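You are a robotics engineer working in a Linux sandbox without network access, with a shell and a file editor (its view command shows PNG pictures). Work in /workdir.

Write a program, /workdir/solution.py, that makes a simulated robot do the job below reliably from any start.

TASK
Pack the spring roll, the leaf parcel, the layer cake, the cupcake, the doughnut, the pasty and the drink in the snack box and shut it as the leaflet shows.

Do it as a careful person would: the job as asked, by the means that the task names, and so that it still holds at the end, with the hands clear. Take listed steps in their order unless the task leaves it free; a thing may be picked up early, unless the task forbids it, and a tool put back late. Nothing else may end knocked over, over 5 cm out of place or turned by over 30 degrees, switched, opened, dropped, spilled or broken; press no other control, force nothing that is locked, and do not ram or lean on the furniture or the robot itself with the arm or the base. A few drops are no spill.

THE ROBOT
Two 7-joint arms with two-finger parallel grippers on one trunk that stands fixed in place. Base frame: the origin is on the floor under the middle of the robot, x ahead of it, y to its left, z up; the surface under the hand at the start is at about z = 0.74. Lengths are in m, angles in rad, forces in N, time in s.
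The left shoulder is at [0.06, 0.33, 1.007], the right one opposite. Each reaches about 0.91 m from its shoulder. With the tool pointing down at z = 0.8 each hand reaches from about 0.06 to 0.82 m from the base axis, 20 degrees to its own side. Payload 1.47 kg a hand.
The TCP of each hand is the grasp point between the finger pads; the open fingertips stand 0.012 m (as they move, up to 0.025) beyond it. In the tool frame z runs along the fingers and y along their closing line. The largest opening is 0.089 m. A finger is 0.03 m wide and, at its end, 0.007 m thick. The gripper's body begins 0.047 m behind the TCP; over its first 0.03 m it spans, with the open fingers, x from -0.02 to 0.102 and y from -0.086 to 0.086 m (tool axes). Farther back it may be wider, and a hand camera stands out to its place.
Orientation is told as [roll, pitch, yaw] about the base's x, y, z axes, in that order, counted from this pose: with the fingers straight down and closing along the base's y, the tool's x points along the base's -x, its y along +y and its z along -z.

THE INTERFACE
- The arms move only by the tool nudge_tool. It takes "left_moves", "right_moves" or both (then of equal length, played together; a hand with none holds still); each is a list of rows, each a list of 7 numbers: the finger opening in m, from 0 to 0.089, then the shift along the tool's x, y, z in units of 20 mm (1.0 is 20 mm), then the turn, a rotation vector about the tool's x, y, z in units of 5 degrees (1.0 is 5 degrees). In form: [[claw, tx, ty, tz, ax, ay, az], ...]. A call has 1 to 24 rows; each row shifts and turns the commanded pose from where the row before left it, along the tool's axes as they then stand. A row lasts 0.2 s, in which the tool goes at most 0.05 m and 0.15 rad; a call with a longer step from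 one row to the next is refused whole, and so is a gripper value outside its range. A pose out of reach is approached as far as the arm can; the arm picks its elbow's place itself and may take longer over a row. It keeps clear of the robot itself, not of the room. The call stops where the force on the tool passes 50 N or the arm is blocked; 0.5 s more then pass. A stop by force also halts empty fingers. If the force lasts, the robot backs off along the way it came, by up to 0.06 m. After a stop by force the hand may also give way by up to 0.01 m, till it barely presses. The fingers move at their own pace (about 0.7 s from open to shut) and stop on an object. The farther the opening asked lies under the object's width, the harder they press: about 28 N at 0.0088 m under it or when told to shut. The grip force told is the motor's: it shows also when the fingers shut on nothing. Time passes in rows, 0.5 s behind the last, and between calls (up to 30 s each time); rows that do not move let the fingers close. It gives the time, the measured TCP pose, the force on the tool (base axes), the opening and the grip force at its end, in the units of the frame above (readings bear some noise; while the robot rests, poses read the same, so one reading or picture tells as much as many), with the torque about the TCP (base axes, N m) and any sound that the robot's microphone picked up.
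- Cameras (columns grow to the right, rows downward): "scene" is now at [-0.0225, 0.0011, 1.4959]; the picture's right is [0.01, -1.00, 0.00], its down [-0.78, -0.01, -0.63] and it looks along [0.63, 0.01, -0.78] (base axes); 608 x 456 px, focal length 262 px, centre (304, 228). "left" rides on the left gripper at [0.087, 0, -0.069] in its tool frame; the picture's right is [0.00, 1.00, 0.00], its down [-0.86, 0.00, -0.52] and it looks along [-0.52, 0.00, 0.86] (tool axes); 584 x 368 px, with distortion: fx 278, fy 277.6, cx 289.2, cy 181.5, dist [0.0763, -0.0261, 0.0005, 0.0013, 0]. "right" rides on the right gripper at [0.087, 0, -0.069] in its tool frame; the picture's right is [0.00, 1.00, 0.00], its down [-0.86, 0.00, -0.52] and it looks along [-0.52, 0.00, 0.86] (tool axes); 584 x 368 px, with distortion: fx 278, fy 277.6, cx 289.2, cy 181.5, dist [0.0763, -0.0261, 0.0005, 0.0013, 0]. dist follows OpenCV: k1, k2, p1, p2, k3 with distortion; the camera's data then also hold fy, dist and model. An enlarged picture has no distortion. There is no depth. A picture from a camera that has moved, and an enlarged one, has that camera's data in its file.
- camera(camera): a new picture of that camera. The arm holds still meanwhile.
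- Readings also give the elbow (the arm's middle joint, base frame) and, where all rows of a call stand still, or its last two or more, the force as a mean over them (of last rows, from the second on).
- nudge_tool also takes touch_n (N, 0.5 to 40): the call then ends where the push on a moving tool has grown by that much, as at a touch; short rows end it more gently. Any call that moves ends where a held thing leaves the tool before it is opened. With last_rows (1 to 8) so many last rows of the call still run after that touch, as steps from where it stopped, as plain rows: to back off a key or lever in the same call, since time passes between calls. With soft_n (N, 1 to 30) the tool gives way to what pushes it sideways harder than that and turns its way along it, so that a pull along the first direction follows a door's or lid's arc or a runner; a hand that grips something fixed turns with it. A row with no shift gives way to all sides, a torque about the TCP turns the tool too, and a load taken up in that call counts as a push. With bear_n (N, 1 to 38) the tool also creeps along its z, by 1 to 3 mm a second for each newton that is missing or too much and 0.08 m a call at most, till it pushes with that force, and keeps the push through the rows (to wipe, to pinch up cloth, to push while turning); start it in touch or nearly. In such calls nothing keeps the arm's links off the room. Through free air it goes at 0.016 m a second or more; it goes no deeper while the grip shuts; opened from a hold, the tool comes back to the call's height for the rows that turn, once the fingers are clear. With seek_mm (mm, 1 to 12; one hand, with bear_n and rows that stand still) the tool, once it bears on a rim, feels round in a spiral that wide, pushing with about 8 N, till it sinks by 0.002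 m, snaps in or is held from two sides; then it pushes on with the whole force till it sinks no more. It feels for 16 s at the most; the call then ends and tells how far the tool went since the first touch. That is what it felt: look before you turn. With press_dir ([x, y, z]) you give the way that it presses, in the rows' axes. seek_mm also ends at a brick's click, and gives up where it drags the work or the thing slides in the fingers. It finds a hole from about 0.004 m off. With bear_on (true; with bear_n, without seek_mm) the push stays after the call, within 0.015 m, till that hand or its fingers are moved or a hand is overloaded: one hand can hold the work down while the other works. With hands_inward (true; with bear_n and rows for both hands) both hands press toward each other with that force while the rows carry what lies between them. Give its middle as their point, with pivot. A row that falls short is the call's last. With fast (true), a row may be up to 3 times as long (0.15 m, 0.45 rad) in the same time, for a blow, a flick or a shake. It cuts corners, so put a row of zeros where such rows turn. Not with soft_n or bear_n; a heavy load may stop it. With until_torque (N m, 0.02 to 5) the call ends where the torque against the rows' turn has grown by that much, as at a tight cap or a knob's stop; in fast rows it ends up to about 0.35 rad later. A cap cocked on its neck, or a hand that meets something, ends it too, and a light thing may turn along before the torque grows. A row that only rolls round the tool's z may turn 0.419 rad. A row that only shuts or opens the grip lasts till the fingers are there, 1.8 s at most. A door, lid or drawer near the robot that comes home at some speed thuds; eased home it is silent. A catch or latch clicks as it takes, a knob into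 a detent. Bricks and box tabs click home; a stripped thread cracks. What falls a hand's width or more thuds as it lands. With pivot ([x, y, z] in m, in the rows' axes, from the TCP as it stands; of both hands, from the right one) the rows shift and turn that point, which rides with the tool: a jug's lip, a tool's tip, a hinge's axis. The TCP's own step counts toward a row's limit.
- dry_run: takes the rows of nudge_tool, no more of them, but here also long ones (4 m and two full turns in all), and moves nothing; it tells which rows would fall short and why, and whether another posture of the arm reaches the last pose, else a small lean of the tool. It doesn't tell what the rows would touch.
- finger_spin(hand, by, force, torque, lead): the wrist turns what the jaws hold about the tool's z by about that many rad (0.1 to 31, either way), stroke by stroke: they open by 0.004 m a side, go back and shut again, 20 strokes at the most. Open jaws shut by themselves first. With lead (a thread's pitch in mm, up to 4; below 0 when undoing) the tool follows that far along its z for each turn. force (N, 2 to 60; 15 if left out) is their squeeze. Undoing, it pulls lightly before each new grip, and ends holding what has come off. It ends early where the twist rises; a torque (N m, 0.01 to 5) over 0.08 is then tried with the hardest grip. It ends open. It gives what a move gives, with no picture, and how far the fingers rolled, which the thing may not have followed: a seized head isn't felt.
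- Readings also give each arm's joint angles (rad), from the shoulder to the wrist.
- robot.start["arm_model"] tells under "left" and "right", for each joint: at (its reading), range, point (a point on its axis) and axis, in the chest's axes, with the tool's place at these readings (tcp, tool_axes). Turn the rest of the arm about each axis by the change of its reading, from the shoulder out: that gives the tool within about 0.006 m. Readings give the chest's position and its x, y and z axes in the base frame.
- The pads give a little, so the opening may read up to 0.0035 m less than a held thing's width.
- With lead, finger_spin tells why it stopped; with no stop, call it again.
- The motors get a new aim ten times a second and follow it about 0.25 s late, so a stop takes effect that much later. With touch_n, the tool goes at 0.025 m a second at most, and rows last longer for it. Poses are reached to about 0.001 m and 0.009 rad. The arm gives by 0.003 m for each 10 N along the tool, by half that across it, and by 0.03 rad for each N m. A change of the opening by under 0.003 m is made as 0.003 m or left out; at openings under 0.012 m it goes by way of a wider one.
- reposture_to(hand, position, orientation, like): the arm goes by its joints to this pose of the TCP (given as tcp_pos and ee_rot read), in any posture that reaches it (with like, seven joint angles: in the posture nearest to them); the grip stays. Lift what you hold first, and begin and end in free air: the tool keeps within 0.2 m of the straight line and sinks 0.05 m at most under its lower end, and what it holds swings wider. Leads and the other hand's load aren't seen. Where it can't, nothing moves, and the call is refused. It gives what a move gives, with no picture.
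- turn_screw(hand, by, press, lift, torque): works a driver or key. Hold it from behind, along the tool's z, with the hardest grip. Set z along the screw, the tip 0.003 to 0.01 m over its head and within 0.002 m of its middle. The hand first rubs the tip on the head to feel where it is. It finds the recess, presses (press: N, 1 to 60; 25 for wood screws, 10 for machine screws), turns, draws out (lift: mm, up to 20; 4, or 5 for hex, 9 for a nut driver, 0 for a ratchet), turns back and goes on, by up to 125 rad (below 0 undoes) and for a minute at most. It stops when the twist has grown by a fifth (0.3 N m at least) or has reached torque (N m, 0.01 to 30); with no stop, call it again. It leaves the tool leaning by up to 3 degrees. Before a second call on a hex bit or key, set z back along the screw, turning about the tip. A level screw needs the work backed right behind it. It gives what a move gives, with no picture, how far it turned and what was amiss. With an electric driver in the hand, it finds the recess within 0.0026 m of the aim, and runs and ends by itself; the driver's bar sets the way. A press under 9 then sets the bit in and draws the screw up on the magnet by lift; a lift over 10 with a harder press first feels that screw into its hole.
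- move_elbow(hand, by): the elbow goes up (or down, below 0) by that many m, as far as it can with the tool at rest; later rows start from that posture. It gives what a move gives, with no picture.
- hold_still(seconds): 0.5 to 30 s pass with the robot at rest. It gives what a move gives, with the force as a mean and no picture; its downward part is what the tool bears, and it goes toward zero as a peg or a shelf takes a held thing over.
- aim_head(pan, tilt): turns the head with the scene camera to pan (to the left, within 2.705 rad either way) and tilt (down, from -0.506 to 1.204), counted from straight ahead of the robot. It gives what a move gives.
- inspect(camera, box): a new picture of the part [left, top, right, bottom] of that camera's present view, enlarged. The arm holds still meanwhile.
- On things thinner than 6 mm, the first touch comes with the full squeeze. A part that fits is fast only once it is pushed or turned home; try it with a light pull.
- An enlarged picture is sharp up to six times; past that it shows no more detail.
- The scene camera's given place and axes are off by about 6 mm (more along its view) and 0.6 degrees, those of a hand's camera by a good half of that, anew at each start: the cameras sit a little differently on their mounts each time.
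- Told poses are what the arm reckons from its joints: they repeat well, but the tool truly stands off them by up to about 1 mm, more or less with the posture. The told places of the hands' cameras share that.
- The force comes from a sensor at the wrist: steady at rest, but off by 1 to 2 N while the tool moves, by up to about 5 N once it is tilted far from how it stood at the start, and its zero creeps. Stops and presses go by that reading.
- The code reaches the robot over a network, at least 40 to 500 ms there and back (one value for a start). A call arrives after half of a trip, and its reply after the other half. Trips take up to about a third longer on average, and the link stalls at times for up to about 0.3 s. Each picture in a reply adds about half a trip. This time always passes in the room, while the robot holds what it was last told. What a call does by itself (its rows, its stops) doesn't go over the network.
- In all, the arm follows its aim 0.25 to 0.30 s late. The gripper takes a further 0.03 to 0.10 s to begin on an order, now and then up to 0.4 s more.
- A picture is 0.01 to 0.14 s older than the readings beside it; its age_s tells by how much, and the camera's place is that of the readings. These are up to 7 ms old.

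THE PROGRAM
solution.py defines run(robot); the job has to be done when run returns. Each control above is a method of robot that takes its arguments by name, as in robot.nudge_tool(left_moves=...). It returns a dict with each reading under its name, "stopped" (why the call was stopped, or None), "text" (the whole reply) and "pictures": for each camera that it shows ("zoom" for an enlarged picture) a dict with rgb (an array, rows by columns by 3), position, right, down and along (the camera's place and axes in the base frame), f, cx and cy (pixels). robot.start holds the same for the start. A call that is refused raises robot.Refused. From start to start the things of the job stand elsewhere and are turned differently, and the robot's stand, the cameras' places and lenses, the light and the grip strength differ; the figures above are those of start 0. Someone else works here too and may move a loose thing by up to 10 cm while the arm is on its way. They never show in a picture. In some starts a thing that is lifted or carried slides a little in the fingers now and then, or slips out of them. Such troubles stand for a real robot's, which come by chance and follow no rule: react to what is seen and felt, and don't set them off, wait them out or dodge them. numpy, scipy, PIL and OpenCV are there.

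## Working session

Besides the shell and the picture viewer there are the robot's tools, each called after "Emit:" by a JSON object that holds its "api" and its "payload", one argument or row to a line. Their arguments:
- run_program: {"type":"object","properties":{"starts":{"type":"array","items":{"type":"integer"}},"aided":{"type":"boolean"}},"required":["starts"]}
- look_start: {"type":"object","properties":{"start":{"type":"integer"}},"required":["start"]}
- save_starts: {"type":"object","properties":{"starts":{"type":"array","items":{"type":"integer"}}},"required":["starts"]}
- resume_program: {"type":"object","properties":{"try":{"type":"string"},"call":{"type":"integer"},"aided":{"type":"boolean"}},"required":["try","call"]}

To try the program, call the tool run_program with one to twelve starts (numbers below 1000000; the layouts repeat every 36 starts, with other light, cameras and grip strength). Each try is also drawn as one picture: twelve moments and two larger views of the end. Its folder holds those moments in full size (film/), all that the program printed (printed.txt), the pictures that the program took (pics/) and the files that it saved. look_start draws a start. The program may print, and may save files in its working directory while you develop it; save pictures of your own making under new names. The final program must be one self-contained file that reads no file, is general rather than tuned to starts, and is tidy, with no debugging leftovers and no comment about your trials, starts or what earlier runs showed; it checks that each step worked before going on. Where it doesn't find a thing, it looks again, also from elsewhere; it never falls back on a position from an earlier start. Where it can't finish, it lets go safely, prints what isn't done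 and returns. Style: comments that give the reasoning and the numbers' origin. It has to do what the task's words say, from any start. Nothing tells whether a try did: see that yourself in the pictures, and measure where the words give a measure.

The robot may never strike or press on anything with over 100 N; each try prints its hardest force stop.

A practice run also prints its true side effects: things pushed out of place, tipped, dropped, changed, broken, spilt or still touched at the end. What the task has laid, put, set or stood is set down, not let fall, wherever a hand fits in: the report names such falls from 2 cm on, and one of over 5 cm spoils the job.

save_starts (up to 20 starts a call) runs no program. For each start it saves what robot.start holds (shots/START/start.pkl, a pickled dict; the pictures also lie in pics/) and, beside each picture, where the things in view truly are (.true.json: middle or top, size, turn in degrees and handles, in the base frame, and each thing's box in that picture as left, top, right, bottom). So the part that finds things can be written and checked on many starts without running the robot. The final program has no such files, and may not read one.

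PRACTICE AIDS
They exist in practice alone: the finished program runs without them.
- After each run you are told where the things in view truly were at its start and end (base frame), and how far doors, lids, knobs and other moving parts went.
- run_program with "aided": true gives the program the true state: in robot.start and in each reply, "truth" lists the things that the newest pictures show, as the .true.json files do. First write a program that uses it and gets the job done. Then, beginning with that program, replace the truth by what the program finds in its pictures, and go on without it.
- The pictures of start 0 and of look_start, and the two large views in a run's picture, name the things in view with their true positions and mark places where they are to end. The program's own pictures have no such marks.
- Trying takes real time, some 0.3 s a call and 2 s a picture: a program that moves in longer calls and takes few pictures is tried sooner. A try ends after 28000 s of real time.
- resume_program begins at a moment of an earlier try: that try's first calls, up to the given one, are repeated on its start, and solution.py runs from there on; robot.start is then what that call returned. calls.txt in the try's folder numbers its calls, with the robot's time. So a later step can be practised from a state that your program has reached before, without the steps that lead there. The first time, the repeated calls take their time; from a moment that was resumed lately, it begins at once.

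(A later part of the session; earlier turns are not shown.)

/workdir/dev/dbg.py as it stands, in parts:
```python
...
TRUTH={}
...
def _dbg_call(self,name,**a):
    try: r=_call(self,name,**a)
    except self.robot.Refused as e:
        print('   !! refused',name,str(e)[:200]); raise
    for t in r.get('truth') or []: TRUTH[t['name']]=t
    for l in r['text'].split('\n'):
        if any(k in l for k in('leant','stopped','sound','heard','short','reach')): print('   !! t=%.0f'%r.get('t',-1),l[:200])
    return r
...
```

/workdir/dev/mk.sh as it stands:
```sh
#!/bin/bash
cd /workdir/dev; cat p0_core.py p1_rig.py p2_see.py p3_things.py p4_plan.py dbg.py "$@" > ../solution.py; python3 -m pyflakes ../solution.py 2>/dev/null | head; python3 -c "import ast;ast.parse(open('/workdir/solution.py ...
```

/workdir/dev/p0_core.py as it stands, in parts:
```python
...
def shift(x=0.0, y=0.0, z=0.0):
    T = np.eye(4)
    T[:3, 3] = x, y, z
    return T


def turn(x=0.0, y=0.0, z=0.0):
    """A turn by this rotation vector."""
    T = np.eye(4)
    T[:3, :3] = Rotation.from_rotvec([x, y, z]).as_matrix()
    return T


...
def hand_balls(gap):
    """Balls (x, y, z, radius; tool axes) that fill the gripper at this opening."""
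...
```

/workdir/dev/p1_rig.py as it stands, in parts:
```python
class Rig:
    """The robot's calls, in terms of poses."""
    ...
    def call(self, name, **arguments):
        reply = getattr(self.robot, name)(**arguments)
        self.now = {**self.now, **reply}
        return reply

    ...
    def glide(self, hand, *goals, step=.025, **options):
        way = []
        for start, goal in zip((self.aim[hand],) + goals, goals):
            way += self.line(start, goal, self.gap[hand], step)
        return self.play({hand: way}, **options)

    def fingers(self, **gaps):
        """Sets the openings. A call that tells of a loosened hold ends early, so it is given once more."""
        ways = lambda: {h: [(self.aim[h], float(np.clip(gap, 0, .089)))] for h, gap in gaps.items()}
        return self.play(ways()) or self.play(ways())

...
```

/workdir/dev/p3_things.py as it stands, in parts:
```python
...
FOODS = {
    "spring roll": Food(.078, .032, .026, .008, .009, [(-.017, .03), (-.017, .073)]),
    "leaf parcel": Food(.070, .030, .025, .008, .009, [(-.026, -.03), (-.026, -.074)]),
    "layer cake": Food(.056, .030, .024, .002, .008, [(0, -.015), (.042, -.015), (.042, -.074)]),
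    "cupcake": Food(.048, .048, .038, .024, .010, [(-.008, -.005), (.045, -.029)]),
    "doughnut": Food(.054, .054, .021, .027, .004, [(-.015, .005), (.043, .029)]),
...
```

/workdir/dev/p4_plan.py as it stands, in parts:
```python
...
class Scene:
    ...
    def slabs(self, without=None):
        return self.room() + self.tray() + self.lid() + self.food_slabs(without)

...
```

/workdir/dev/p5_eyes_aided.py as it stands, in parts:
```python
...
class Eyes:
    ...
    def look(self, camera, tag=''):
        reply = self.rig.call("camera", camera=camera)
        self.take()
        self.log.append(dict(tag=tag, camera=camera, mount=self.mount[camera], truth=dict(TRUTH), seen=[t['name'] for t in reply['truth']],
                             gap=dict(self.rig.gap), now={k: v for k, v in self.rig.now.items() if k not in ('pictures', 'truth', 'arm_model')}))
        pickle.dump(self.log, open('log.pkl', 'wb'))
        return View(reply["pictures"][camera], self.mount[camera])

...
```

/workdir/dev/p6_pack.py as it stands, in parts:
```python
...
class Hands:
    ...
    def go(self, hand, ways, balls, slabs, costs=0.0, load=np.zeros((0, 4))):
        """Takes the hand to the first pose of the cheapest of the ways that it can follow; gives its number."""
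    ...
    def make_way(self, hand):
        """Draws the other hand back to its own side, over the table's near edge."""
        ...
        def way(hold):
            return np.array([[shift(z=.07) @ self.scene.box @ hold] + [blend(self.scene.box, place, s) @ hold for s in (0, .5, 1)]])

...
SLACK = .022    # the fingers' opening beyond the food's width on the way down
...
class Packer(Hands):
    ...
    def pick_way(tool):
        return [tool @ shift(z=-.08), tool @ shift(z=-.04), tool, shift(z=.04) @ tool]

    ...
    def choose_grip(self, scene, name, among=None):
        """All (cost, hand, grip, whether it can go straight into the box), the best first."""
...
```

```bash
cd /workdir/runs/017_start13; head -22 printed.txt | cut -c1-330; ls pics | head -80 | tr '\n' ' '; ls
```

```text
leaflet [ 0.151 -0.35 ] 9.7 0.32
spring roll right 0.8 0.0 True
   gap 0.0360 w 0.0360 f 0.0;   gap 0.0329 w 0.0328 f 0.0;   gap 0.0298 w 0.0291 f 2.0;   gap 0.0267 w 0.0275 f 3.3;
  in hand [-0.001 -0.001  0.001] 0 3.0
   !! t=38 stopped in row 5 (right hand): the force on the tool changed by as much as was asked; the commanded pose now lies on the row's line, as far along as the tool got
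   set [-0.017  0.03 ] 0 tilt 0 box [0. 0.] 0.0 t 40.8
   pushed(0) to [-0.017  0.073] [-0.017  0.077] 0 tilt 0 box [0. 0.] 0.0 t 49.2
leaf parcel right 0.8 0.0 True
   gap 0.0340 w 0.0344 f 0.0;   gap 0.0309 w 0.0312 f 0.0;   gap 0.0278 w 0.0288 f 3.9;
  in hand [ 0.     -0.001   0.0005] 0 3.3
   !! t=70 stopped in row 5 (right hand): the force on the tool changed by as much as was asked; the commanded pose now lies on the row's line, as far along as the tool got
   set [-0.025 -0.03 ] 0 tilt 0 box [0. 0.] 0.0 t 73.0
   pushed(0) to [-0.025 -0.074] [-0.025 -0.079] 1 tilt 0 box [0. 0.] 0.0 t 81.5
layer cake right 1.1 0.0 True
   gap 0.0340 w 0.0336 f 0.1;   gap 0.0309 w 0.0304 f 0.0;   gap 0.0278 w 0.0280 f 1.4;   !! t=93 stopped in row 1 (right hand): the held thing left the tool; the commanded pose is now the measured one
   gap 0.0247 w 0.0253 f 0.8;   !! t=96 stopped in row 1 (right hand): the held thing left the tool; the commanded pose is now the measured one
   gap 0.0216 w 0.0224 f 1.3;   !! t=98 stopped in row 1 (right hand): the held thing left the tool; the commanded pose is now the measured one
   !! t=100 stopped in row 1 (right hand): the held thing left the tool; the commanded pose is now the measured one
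   gap 0.0185 w 0.0195 f 3.3;
  in hand [0.    0.    0.001] 0 2.0
   !! t=108 stopped in row 5 (right hand): the force on the tool changed by as much as was asked; the commanded pose now lies on the row's line, as far along as the tool got
   set [ 0.    -0.016] 0 tilt 0 box [0. 0.] 0.0 t 111.1
000_left.json 000_left.png 000_right.json 000_right.png 000_scene.json 000_scene.png 002_right.json 002_right.png 005_left.json 005_left.png 006_scene.json 006_scene.png 011_right.json 011_right.png 013_right.json 013_right.png 020_right.json 020_right.png 025_right.json 025_right.png 031_right.json 031_right.png 038_right.json 038_right.png 042_right.json 042_right.png 044_right.json 044_right.png 050_right.json 050_right.png 054_right.json 054_right.png 060_right.json 060_right.png 067_right.json 067_right.png 072_right.json 072_right.png 074_right.json 074_right.png 088_right.json 088_right.png 091_right.json 091_right.png 097_right.json 097_right.png 105_right.json 105_right.png 110_left.json 110_left.png 112_left.json 112_left.png 120_left.json 120_left.png 122_left.json 122_left.png 128_left.json 128_left.png 131_left.json 131_left.png 134_left.json 134_left.png 141_left.json 141_left.png 145_left.json 145_left.png 151_left.json 151_left.png 157_left.json 157_left.png 159_left.json 159_left.png 165_left.json 165_left.png calls.txt
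film
film.png
log.pkl
pics
printed.txt
scene.pkl
solution.py
```

View /workdir/runs/017_start13/film.png

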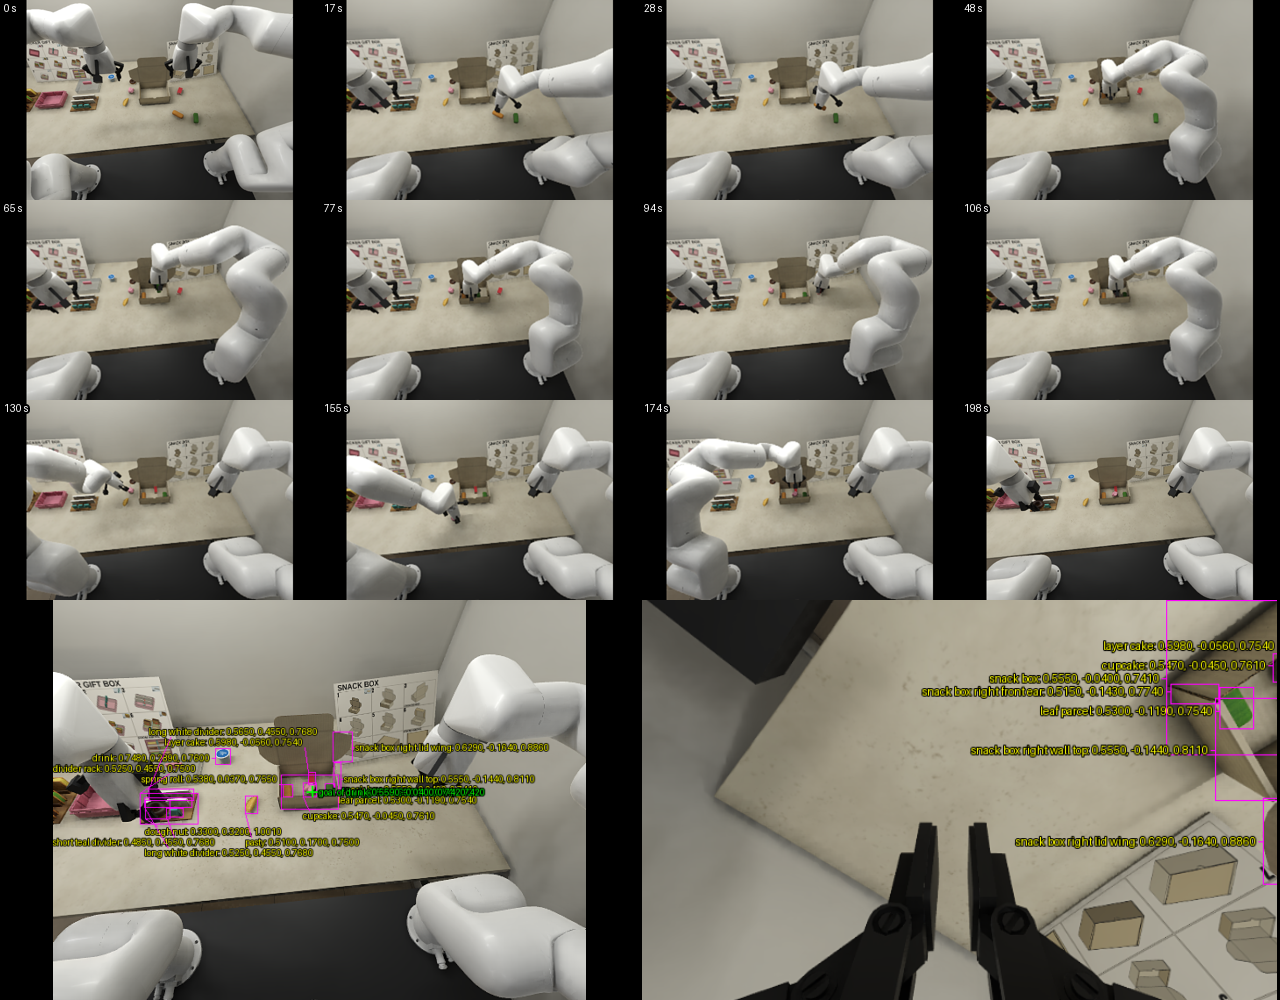

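```bash
cd /workdir/dev; cat > e8.py <<'E'

def run(robot):
    rig=Rig(robot); eyes=Eyes(rig); P=Packer(rig,eyes); sc=P.scene
    sc.leaflet=sc.bench@shift(.151,-.35)@turn(z=.1)
    for name in list(FOODS)[:6]:
        _,hand,grip,_=P.choose_grip(sc,name)[0]; P.make_way(hand)
        gap=grip.width+SLACK; rig.fingers(**{hand:gap}); way=P.pick_way(sc.foods[name]@grip.pose)
        P.go(hand,np.array([way]),hand_balls(gap),sc.slabs(name)); rig.glide(hand,way[2],step=.02)
        rd=lambda:'%.1f/%.1f'%(rig.now[hand+'_width']*1000,rig.now[hand+'_finger_force'])
        for s in SQ:
            out=[]
            rig.fingers(**{hand:grip.width-s+.0065}); out.append(rd())
            rig.fingers(**{hand:grip.width-s+.0032}); out.append(rd())
            rig.fingers(**{hand:grip.width-s}); out.append(rd())
            for k in range(3): rig.call('hold_still',seconds=.5); out.append(rd())
            rig.glide(hand,shift(z=.015)@way[2],step=.015); out.append(rd()); eyes.look(hand); t=TRUTH[name]
            print(name[:8],s,*out,'z',t['foot_top_z'][0],t['size'][1])
            rig.glide(hand,way[2],step=.005)
        rig.fingers(**{hand:gap}); rig.glide(hand,way[0])
SQ=(.001,.002,.003)
E
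./mk.sh p5_eyes_aided.py p6_pack.py e8.py; grep -l "layers" /workdir/runs/*/printed.txt; grep -i -h "cake" /workdir/runs/00[3-9]*/printed.txt /workdir/runs/010*/printed.txt | cut -c1-200 | head
```

```text
[{'name': 'spring roll', 'centre': [0.767, -0.047, 0.753], 'size': [0.078, 0.032, 0.026], 'yaw': -1.0, 'tilt': 0, 'foot_top_z': [0.74, 0.766]}, {'name': 'snack box inside', 'top': [0.559, 0.01, 0.742]
layer cake ask 0.0310 (0.0312, 0.1) 0.0312 0.1 [-0.2, 0.1, 0.1]
layer cake ask 0.0290 (0.0296, 1.0) 0.0296 0.5 [-0.2, 0.2, 0.6]
layer cake ask 0.0280 (0.028, 1.0) 0.028 1.0 [-0.3, 0.2, 0.8]
layer cake ask 0.0270 (0.0275, 1.6) 0.0275 0.8 [-0.2, 0.3, 1.1]
layer cake ask 0.0260 (0.0269, 2.6) 0.0269 1.9 [-0.5, -0.1, 3.2]
{'name': 'layer cake', 'centre': [0.405, 0.012, 0.784], 'size': [0.056, 0.03, 0.024], 'yaw': -6.0, 'tilt': 0, 'foot_top_z': [0.772, 0.796]}
layer cake it found no way there; nothing moved
```

Emit:
{"api": "run_program", "payload": {
  "starts": [13],
  "aided": true
}}

```text
start 13: the program ran to its end; ended at 258 s after 197 calls; force stops 0; side effects: none; picture: runs/018_start13/film.png
truly, at the start (base frame, m): spring roll middle [0.371, -0.185, 0.753], turned 52.0 degrees; snack box inside top [0.559, -0.04, 0.742], turned -90.0 degrees; leaf parcel middle [0.332, -0.297, 0.752], turned -12.0 degrees; layer cake middle [0.569, -0.237, 0.752], turned -27.0 degrees; cupcake middle [0.602, 0.13, 0.759], turned -55.0 degrees; doughnut middle [0.708, 0.122, 0.751], turned -118.0 degrees; pasty middle [0.51, 0.17, 0.75], turned -20.0 degrees; drink middle [0.748, 0.289, 0.76], turned 67.0 degrees; snack box middle [0.555, -0.04, 0.741], turned -90.0 degrees; snack box tuck flap middle [0.629, -0.04, 0.988], turned to 0.0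 degrees (shut 90.0, open 0.0); snack box right lid wing middle [0.629, -0.164, 0.886], turned to 0.0 degrees (shut 90.0, open 0.0); snack box right wall top middle [0.555, -0.144, 0.811], turned to 90.0 degrees (shut 90.0, open 0.0); snack box left lid wing middle [0.628, 0.085, 0.886], turned to 0.0 degrees (shut 90.0, open 0.0); snack box lid middle [0.629, -0.04, 0.883], turned to 0.0 degrees (shut 90.0, open 0.0); snack box right front ear middle [0.515, -0.143, 0.774], turned to 89.6 degrees (shut 90.0, open 0.0); snack box left wall top middle [0.555, 0.064, 0.811], turned to 90.0 degrees (shut 90.0, open 0.0)
truly, at the end (base frame, m): spring roll middle [0.371, -0.185, 0.753], turned 52.0 degrees; snack box inside top [0.559, -0.04, 0.742], turned -90.0 degrees; leaf parcel middle [0.332, -0.297, 0.752], turned -12.0 degrees; layer cake middle [0.569, -0.238, 0.752], turned -27.0 degrees; cupcake middle [0.602, 0.131, 0.759], turned -55.0 degrees; doughnut middle [0.708, 0.121, 0.751], turned -117.0 degrees; pasty middle [0.51, 0.171, 0.75], turned -20.0 degrees; snack box middle [0.555, -0.04, 0.741], turned -90.0 degrees; snack box left wall top middle [0.555, 0.064, 0.811], turned to 90.0 degrees (shut 90.0, open 0.0); snack box left outer wall middle [0.555, 0.066, 0.776], turned to 89.6 degrees (shut 90.0, open 0.0); snack box left inner wall middle [0.555, 0.061, 0.776], turned to 90.0 degrees (shut 90.0, open 0.0); snack box left lid wing middle [0.628, 0.085, 0.886], turned to 0.0 degrees (shut 90.0, open 0.0); snack box front wall middle [0.482, -0.04, 0.776], turned to 90.0 degrees (shut 90.0, open 0.0); snack box lid middle [0.629, -0.04, 0.883], turned to 0.0 degrees (shut 90.0, open 0.0); snack box back wall middle [0.629, -0.04, 0.776], turned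 to 90.0 degrees (shut 90.0, open 0.0); snack box tuck flap middle [0.629, -0.04, 0.988], turned to 0.0 degrees (shut 90.0, open 0.0)
truly, parts that move: snack box tuck flap turns from 90 (shut) to 0 (open) degrees: 0 at the start, 0 to 0 on the way, 0 at the end; snack box right lid wing turns from 90 (shut) to 0 (open) degrees: 0 at the start, 0 to 0 on the way, 0 at the end; snack box right wall top turns from 90 (shut) to 0 (open) degrees: 90 at the start, 90 to 90 on the way, 90 at the end; snack box left lid wing turns from 90 (shut) to 0 (open) degrees: 0 at the start, 0 to 0 on the way, 0 at the end; snack box lid turns from 90 (shut) to 0 (open) degrees: 0 at the start, 0 to 0 on the way, 0 at the end; snack box right front ear turns from 90 (shut) to 0 (open) degrees: 89.6 at the start, 89.6 to 89.6 on the way, 89.6 at the end; snack box left wall top turns from 90 (shut) to 0 (open) degrees: 90 at the start, 90 to 90 on the way, 90 at the end; snack box right outer wall turns from 90 (shut) to 0 (open) degrees: 89.6 at the start, 89.6 to 89.6 on the way, 89.6 at the end
spring r 0.001 36.8/0.3 33.9/0.0 31.2/1.0 31.2/0.7 31.2/1.0 31.2/1.0 31.7/0.8 z 0.755 0.032
spring r 0.002 36.5/0.0 33.3/0.0 29.1/1.7 29.1/1.4 29.1/1.9 29.1/2.2 29.1/2.0 z 0.754 0.032
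spring r 0.003 35.2/0.2 32.0/0.0 28.8/2.2 28.8/2.0 28.8/1.6 28.8/2.3 28.8/1.8 z 0.755 0.032
leaf par 0.001 35.5/0.0 31.7/0.0 29.6/1.4 29.6/1.3 29.6/1.4 29.6/1.5 29.6/1.8 z 0.754 0.03
   !! t=75 stopped in row 1 (right hand): the held thing left the tool; the commanded pose is now the measured one
leaf par 0.002 34.4/0.0 31.2/0.0 27.5/17.9 28.0/0.0 28.0/0.1 28.0/0.0 28.0/0.1 z 0.74 0.03
leaf par 0.003 33.3/0.2 30.1/0.1 27.2/0.8 27.5/1.7 27.5/0.8 27.5/1.4 27.5/1.5 z 0.754 0.03
layer ca 0.001 35.2/0.0 32.3/0.1 29.6/1.1 29.6/1.1 29.6/1.2 29.6/0.8 29.6/0.7 z 0.754 0.03
layer ca 0.002 34.7/0.0 30.7/0.1 28.0/1.2 28.0/0.9 28.0/0.5 28.0/1.1 28.0/0.4 z 0.755 0.03
   !! t=117 stopped in row 4 (right hand): the held thing left the tool; the commanded pose is now the measured one
layer ca 0.003 33.3/0.1 30.1/0.1 26.4/2.9 26.4/2.9 26.4/2.9 26.4/2.8 26.4/2.8 z 0.755 0.03
cupcake 0.001 54.1/0.1 49.9/0.0 47.2/0.3 47.2/0.3 47.2/0.1 47.2/0.3 47.2/0.2 z 0.754 0.048
cupcake 0.002 52.0/0.1 49.3/0.0 44.8/1.1 44.8/1.3 44.8/1.2 44.8/1.2 44.8/1.7 z 0.754 0.048
cupcake 0.003 51.5/0.1 48.3/0.0 45.1/1.8 45.1/0.5 45.1/0.9 45.1/0.6 44.8/1.1 z 0.754 0.048
doughnut 0.001 59.5/0.1 55.7/0.1 53.1/0.6 53.1/0.9 53.1/0.5 53.1/0.9 53.1/1.2 z 0.755 0.054
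   !! t=196 stopped in row 1 (left hand): the held thing left the tool; the commanded pose is now the measured one
doughnut 0.002 57.9/0.0 55.2/0.0 52.5/0.7 52.5/0.5 52.5/1.3 52.5/0.2 52.5/0.7 z 0.754 0.054
doughnut 0.003 57.6/0.0 54.4/0.0 50.4/0.9 50.4/0.6 50.4/1.0 50.4/1.2 50.4/0.7 z 0.754 0.054
pasty 0.001 37.1/0.1 34.4/0.1 31.7/1.0 31.7/0.7 31.7/0.2 31.7/1.4 31.7/0.4 z 0.755 0.032
pasty 0.002 36.5/0.1 33.6/0.1 31.2/3.8 31.2/3.3 31.2/3.2 31.2/4.0 31.2/3.2 z 0.754 0.032
pasty 0.003 36.0/0.0 32.0/0.2 30.7/5.7 30.7/6.0 30.7/6.4 30.7/6.3 30.7/6.5 z 0.755 0.032
```

```bash
cd /workdir/dev; cat > e8.py <<'E'

def run(robot):
    rig=Rig(robot); eyes=Eyes(rig); P=Packer(rig,eyes); sc=P.scene
    sc.leaflet=sc.bench@shift(.151,-.35)@turn(z=.1)
    hand='right'
    rd=lambda:'%.1f/%.1f'%(rig.now[hand+'_width']*1000,rig.now[hand+'_finger_force'])
    def f(g):
        r=rig.call('nudge_tool',**{hand+'_moves':[[float(g),0,0,0,0,0,0]]}); rig.gap[hand]=g; return rd()+('!' if r['stopped'] else '')
    print('air',*['%.1f'%((f(g),rig.now['right_width']-g)[1]*1000) for g in np.arange(.085,.015,-.0032)])
    print('air',*['%.1f'%((f(g),rig.now['right_width']-g)[1]*1000) for g in [.05,.029]*8])
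    for name,pre in(('leaf parcel',.02),('layer cake',.0032),('spring roll',.007),('doughnut',.02),('cupcake',.0032)):
        _,hand,grip,_=P.choose_grip(sc,name)[0]; P.make_way(hand)
        gap=grip.width+SLACK; rig.fingers(**{hand:gap}); way=P.pick_way(sc.foods[name]@grip.pose)
        P.go(hand,np.array([way]),hand_balls(gap),sc.slabs(name)); rig.glide(hand,way[2],step=.02)
        out=[]; g=grip.width-.0015
        for k in range(9):
            f(g+pre); a=f(g); rig.call('hold_still',seconds=.5); out.append(a+'>'+rd())
        print(name[:8],pre,*out)
        rig.fingers(**{hand:gap}); rig.glide(hand,way[0])
    rig.call('aim_head',pan=0,tilt=-.5)
E
sed -i "s/if any(k in l for k in('leant','stopped','sound','heard','short','reach')): print('   !! t=%.0f'%r.get('t',-1),l\[:200\])/if any(k in l for k in('leant','stopped','sound','heard','short','reach')) and 'as much as was asked' not in l: print('   !! t=%.0f'%r.get('t',-1),l[:l.find(';')][:110])/" dbg.py
./mk.sh p5_eyes_aided.py p6_pack.py e8.py
```

```text
(no output)
```

Emit:
{"api": "run_program", "payload": {
  "starts": [13],
  "aided": true
}}

```text
start 13: the program ran to its end; ended at 275 s after 203 calls; force stops 0; side effects: none; picture: runs/019_start13/film.png
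truly, at the start (base frame, m): spring roll middle [0.371, -0.185, 0.753], turned 52.0 degrees; snack box inside top [0.559, -0.04, 0.742], turned -90.0 degrees; leaf parcel middle [0.332, -0.297, 0.752], turned -12.0 degrees; layer cake middle [0.569, -0.237, 0.752], turned -27.0 degrees; cupcake middle [0.602, 0.13, 0.759], turned -55.0 degrees; doughnut middle [0.708, 0.122, 0.751], turned -118.0 degrees; pasty middle [0.51, 0.17, 0.75], turned -20.0 degrees; drink middle [0.748, 0.289, 0.76], turned 67.0 degrees; snack box middle [0.555, -0.04, 0.741], turned -90.0 degrees; snack box tuck flap middle [0.629, -0.04, 0.988], turned to 0.0 degrees (shut 90.0, open 0.0); snack box right lid wing middle [0.629, -0.164, 0.886], turned to 0.0 degrees (shut 90.0, open 0.0); snack box right wall top middle [0.555, -0.144, 0.811], turned to 90.0 degrees (shut 90.0, open 0.0); snack box left lid wing middle [0.628, 0.085, 0.886], turned to 0.0 degrees (shut 90.0, open 0.0); snack box lid middle [0.629, -0.04, 0.883], turned to 0.0 degrees (shut 90.0, open 0.0); snack box right front ear middle [0.515, -0.143, 0.774], turned to 89.6 degrees (shut 90.0, open 0.0); snack box left wall top middle [0.555, 0.064, 0.811], turned to 90.0 degrees (shut 90.0, open 0.0)
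truly, at the end (base frame, m): spring roll middle [0.371, -0.185, 0.753], turned 52.0 degrees; snack box inside top [0.559, -0.04, 0.742], turned -90.0 degrees; leaf parcel middle [0.332, -0.297, 0.752], turned -12.0 degrees; layer cake middle [0.569, -0.237, 0.752], turned -27.0 degrees; cupcake middle [0.604, 0.129, 0.759], turned -55.0 degrees; doughnut middle [0.708, 0.122, 0.751], turned -118.0 degrees; pasty middle [0.51, 0.17, 0.75], turned -20.0 degrees; drink middle [0.748, 0.289, 0.76], turned 67.0 degrees; snack box middle [0.555, -0.04, 0.741], turned -90.0 degrees; snack box left lid wing middle [0.628, 0.085, 0.886], turned to 0.0 degrees (shut 90.0, open 0.0); snack box left wall top middle [0.555, 0.064, 0.811], turned to 90.0 degrees (shut 90.0, open 0.0); snack box left outer wall middle [0.555, 0.066, 0.776], turned to 89.6 degrees (shut 90.0, open 0.0); snack box left inner wall middle [0.555, 0.061, 0.776], turned to 90.0 degrees (shut 90.0, open 0.0); snack box lid middle [0.629, -0.04, 0.883], turned to 0.0 degrees (shut 90.0, open 0.0); snack box back wall middle [0.629, -0.04, 0.776], turned to 90.0 degrees (shut 90.0, open 0.0); snack box front wall middle [0.482, -0.04, 0.776], turned to 90.0 degrees (shut 90.0, open 0.0)
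truly, parts that move: snack box tuck flap turns from 90 (shut) to 0 (open) degrees: 0 at the start, 0 to 0 on the way, 0 at the end; snack box right lid wing turns from 90 (shut) to 0 (open) degrees: 0 at the start, 0 to 0 on the way, 0 at the end; snack box right wall top turns from 90 (shut) to 0 (open) degrees: 90 at the start, 90 to 90 on the way, 90 at the end; snack box left lid wing turns from 90 (shut) to 0 (open) degrees: 0 at the start, 0 to 0 on the way, 0 at the end; snack box lid turns from 90 (shut) to 0 (open) degrees: 0 at the start, 0 to 0 on the way, 0 at the end; snack box right front ear turns from 90 (shut) to 0 (open) degrees: 89.6 at the start, 89.6 to 89.6 on the way, 89.6 at the end; snack box left wall top turns from 90 (shut) to 0 (open) degrees: 90 at the start, 90 to 90 on the way, 90 at the end; snack box right outer wall turns from 90 (shut) to 0 (open) degrees: 89.6 at the start, 89.6 to 89.6 on the way, 89.6 at the end
air -0.2 0.1 0.1 -0.5 -0.2 -0.2 0.1 0.1 -0.5 -0.2 -0.2 0.1 0.1 -0.5 -0.2 -0.2 0.1 0.1 -0.5 -0.2 -0.2 0.1
air -0.1 -0.2 -0.1 -0.2 -0.1 -0.2 -0.1 -0.2 -0.1 -0.2 -0.1 -0.2 -0.1 -0.2 -0.1 -0.2
   !! t=64 stopped in row 1 (right hand): the held thing left the tool
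leaf par 0.02 29.1/2.8>29.1/3.0 28.0/0.2!>28.0/0.0 28.0/0.0>28.0/0.0 28.0/0.1>28.0/0.1 28.0/0.0>28.0/0.0 28.0/0.0>28.0/0.1 28.0/0.0>28.0/0.0 28.0/0.0>28.0/0.0 28.0/0.0>28.0/0.0
layer ca 0.0032 28.8/0.7>28.8/0.6 27.2/1.4>27.2/1.6 28.5/0.9>28.5/1.0 29.1/0.5>28.8/1.6 27.2/1.5>27.2/1.9 28.8/0.7>28.8/1.0 27.2/2.2>27.2/2.1 28.5/1.0>28.5/1.4 29.1/1.1>28.8/1.2
spring r 0.007 29.1/1.8>29.1/1.8 30.4/0.9>30.4/1.2 30.7/1.0>30.7/0.6 29.1/1.5>29.1/1.1 30.4/1.2>30.4/0.7 30.7/1.2>30.7/0.9 29.1/0.8>29.1/1.6 30.7/0.8>30.4/1.1 30.7/1.2>30.7/0.9
doughnut 0.02 53.1/1.0>53.1/0.6 52.8/0.8>52.5/1.3 52.8/0.4>52.8/1.3 53.1/1.2>53.1/1.0 52.5/0.9>52.5/1.0 52.8/1.3>52.8/1.2 53.1/0.8>53.1/0.7 52.5/0.2>52.5/0.3 52.8/1.1>52.8/0.6
   !! t=241 stopped in row 1 (left hand): the held thing left the tool
   !! t=253 stopped in row 1 (left hand): the held thing left the tool
cupcake 0.0032 45.1/0.5>45.1/0.3 46.4/0.2!>46.4/0.1 46.7/0.4>46.7/0.8 45.1/1.5>45.1/1.2 46.4/0.0!>46.4/0.3 46.4/0.7>46.4/0.6 46.7/0.7>46.7/0.0 45.1/1.1>45.1/1.1 45.1/1.0>45.1/1.0
```

```bash
cd /workdir/dev; cat > e8.py <<'E'

def run(robot):
    rig=Rig(robot); eyes=Eyes(rig); P=Packer(rig,eyes); sc=P.scene
    sc.leaflet=sc.bench@shift(.151,-.35)@turn(z=.1)
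    rd=lambda:'%.1f/%.1f'%(rig.now[hand+'_width']*1000,rig.now[hand+'_finger_force'])
    def f(g,mode=0):
        rows=[[float(g),0,0,0,0,0,0]] if not mode else [[float(g),d,0,0,0,0,0] for d in(.02,-.02,.02,-.02)]
        r=rig.call('nudge_tool',**{hand+'_moves':rows}); rig.gap[hand]=g; return rd()+('!' if r['stopped'] else '')
    for name,tests in(('layer cake',[(.0015,.0032,1),(.0015,.02,0),(.0008,.0032,0)]),('leaf parcel',[(.0006,.02,0),(.0009,.0032,0),(.0009,.02,0),(.0015,.0032,1)]),('pasty',[(.0015,.02,0),(.002,.0032,0),(.0025,.02,0)])):
        _,hand,grip,_=P.choose_grip(sc,name)[0]; P.make_way(hand)
        gap=grip.width+SLACK; rig.fingers(**{hand:gap}); way=P.pick_way(sc.foods[name]@grip.pose)
        P.go(hand,np.array([way]),hand_balls(gap),sc.slabs(name)); rig.glide(hand,way[2],step=.02)
        for s,pre,mode in tests:
            out=[]; g=grip.width-s
            for k in range(9):
                f(g+pre); out.append(f(g,mode))
            print(name[:8],s,pre,mode,*out)
        rig.fingers(**{hand:gap}); rig.glide(hand,way[0])
    rig.call('aim_head',pan=0,tilt=-.5)
E
./mk.sh p5_eyes_aided.py p6_pack.py e8.py
```

```text
(no output)
```

Emit:
{"api": "run_program", "payload": {
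  "starts": [13],
  "aided": true
}}

```text
start 13: the program ran to its end; ended at 262 s after 198 calls; force stops 0; side effects: none; picture: runs/020_start13/film.png
truly, at the start (base frame, m): spring roll middle [0.371, -0.185, 0.753], turned 52.0 degrees; snack box inside top [0.559, -0.04, 0.742], turned -90.0 degrees; leaf parcel middle [0.332, -0.297, 0.752], turned -12.0 degrees; layer cake middle [0.569, -0.237, 0.752], turned -27.0 degrees; cupcake middle [0.602, 0.13, 0.759], turned -55.0 degrees; doughnut middle [0.708, 0.122, 0.751], turned -118.0 degrees; pasty middle [0.51, 0.17, 0.75], turned -20.0 degrees; drink middle [0.748, 0.289, 0.76], turned 67.0 degrees; snack box middle [0.555, -0.04, 0.741], turned -90.0 degrees; snack box tuck flap middle [0.629, -0.04, 0.988], turned to 0.0 degrees (shut 90.0, open 0.0); snack box right lid wing middle [0.629, -0.164, 0.886], turned to 0.0 degrees (shut 90.0, open 0.0); snack box right wall top middle [0.555, -0.144, 0.811], turned to 90.0 degrees (shut 90.0, open 0.0); snack box left lid wing middle [0.628, 0.085, 0.886], turned to 0.0 degrees (shut 90.0, open 0.0); snack box lid middle [0.629, -0.04, 0.883], turned to 0.0 degrees (shut 90.0, open 0.0); snack box right front ear middle [0.515, -0.143, 0.774], turned to 89.6 degrees (shut 90.0, open 0.0); snack box left wall top middle [0.555, 0.064, 0.811], turned to 90.0 degrees (shut 90.0, open 0.0)
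truly, at the end (base frame, m): spring roll middle [0.371, -0.185, 0.753], turned 52.0 degrees; snack box inside top [0.559, -0.04, 0.742], turned -90.0 degrees; leaf parcel middle [0.332, -0.297, 0.752], turned -12.0 degrees; layer cake middle [0.569, -0.237, 0.752], turned -27.0 degrees; cupcake middle [0.602, 0.13, 0.759], turned -55.0 degrees; doughnut middle [0.708, 0.122, 0.751], turned -118.0 degrees; pasty middle [0.511, 0.169, 0.75], turned -20.0 degrees; drink middle [0.748, 0.289, 0.76], turned 67.0 degrees; snack box middle [0.555, -0.04, 0.741], turned -90.0 degrees; snack box left wall top middle [0.555, 0.064, 0.811], turned to 90.0 degrees (shut 90.0, open 0.0); snack box left outer wall middle [0.555, 0.066, 0.776], turned to 89.6 degrees (shut 90.0, open 0.0); snack box left lid wing middle [0.628, 0.085, 0.886], turned to 0.0 degrees (shut 90.0, open 0.0); snack box front wall middle [0.482, -0.04, 0.776], turned to 90.0 degrees (shut 90.0, open 0.0); snack box lid middle [0.629, -0.04, 0.883], turned to 0.0 degrees (shut 90.0, open 0.0); snack box back wall middle [0.629, -0.04, 0.776], turned to 90.0 degrees (shut 90.0, open 0.0); snack box tuck flap middle [0.629, -0.04, 0.988], turned to 0.0 degrees (shut 90.0, open 0.0)
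truly, parts that move: snack box tuck flap turns from 90 (shut) to 0 (open) degrees: 0 at the start, 0 to 0 on the way, 0 at the end; snack box right lid wing turns from 90 (shut) to 0 (open) degrees: 0 at the start, 0 to 0 on the way, 0 at the end; snack box right wall top turns from 90 (shut) to 0 (open) degrees: 90 at the start, 90 to 90 on the way, 90 at the end; snack box left lid wing turns from 90 (shut) to 0 (open) degrees: 0 at the start, 0 to 0 on the way, 0 at the end; snack box lid turns from 90 (shut) to 0 (open) degrees: 0 at the start, 0 to 0 on the way, 0 at the end; snack box right front ear turns from 90 (shut) to 0 (open) degrees: 89.6 at the start, 89.6 to 89.6 on the way, 89.6 at the end; snack box left wall top turns from 90 (shut) to 0 (open) degrees: 90 at the start, 90 to 90 on the way, 90 at the end; snack box right outer wall turns from 90 (shut) to 0 (open) degrees: 89.6 at the start, 89.6 to 89.6 on the way, 89.6 at the end
layer ca 0.0015 0.0032 1 28.5/0.8 28.8/1.2 27.2/1.6 28.8/1.2 27.2/1.8 28.5/1.3 27.2/1.3 28.5/1.2 28.8/1.1
   !! t=37 stopped in row 1 (right hand): the held thing left the tool
layer ca 0.0015 0.02 0 28.8/0.0! 28.8/0.1 28.8/0.0 28.8/0.0 28.8/0.0 28.8/0.1 28.8/0.1 28.8/0.1 28.8/0.1
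layer ca 0.0008 0.0032 0 28.8/0.0 28.8/0.0 28.8/0.0 28.8/0.1 28.8/0.1 28.8/0.1 28.8/0.1 28.8/0.1 28.8/0.3
leaf par 0.0006 0.02 0 30.1/0.4 29.6/1.5 30.1/0.9 30.1/0.2 29.6/1.6 29.6/1.2 30.1/0.5 29.6/1.4 30.1/0.7
leaf par 0.0009 0.0032 0 29.1/1.0 29.6/1.0 29.1/1.8 29.6/1.1 29.1/1.8 29.6/1.0 29.1/1.5 29.6/1.1 29.1/1.4
leaf par 0.0009 0.02 0 29.6/1.3 30.1/0.9 29.6/1.0 29.6/0.7 29.1/1.8 29.6/0.8 29.1/1.9 29.6/1.0 29.1/2.2
   !! t=167 stopped in row 4 (right hand): the held thing left the tool
leaf par 0.0015 0.0032 1 29.1/1.7 29.1/1.9 29.1/2.7 28.0/0.2! 28.0/0.1 28.0/0.0 28.0/0.0 28.0/0.1 28.0/0.1
   !! t=196 stopped in row 1 (left hand): the held thing left the tool
pasty 0.0015 0.02 0 31.7/0.9! 31.7/2.2 31.2/2.6 31.2/2.8 31.2/3.0 31.2/2.7 31.2/2.3 31.2/2.7 31.2/3.5
pasty 0.002 0.0032 0 31.2/3.0 31.2/3.0 31.2/2.7 31.2/2.8 31.2/3.1 31.2/2.5 31.2/2.6 31.2/2.3 31.2/2.9
pasty 0.0025 0.02 0 30.7/4.7 30.4/10.3 31.2/3.8 30.7/5.1 31.2/3.2 30.7/5.3 31.2/3.6 30.7/5.7 31.2/3.8
```

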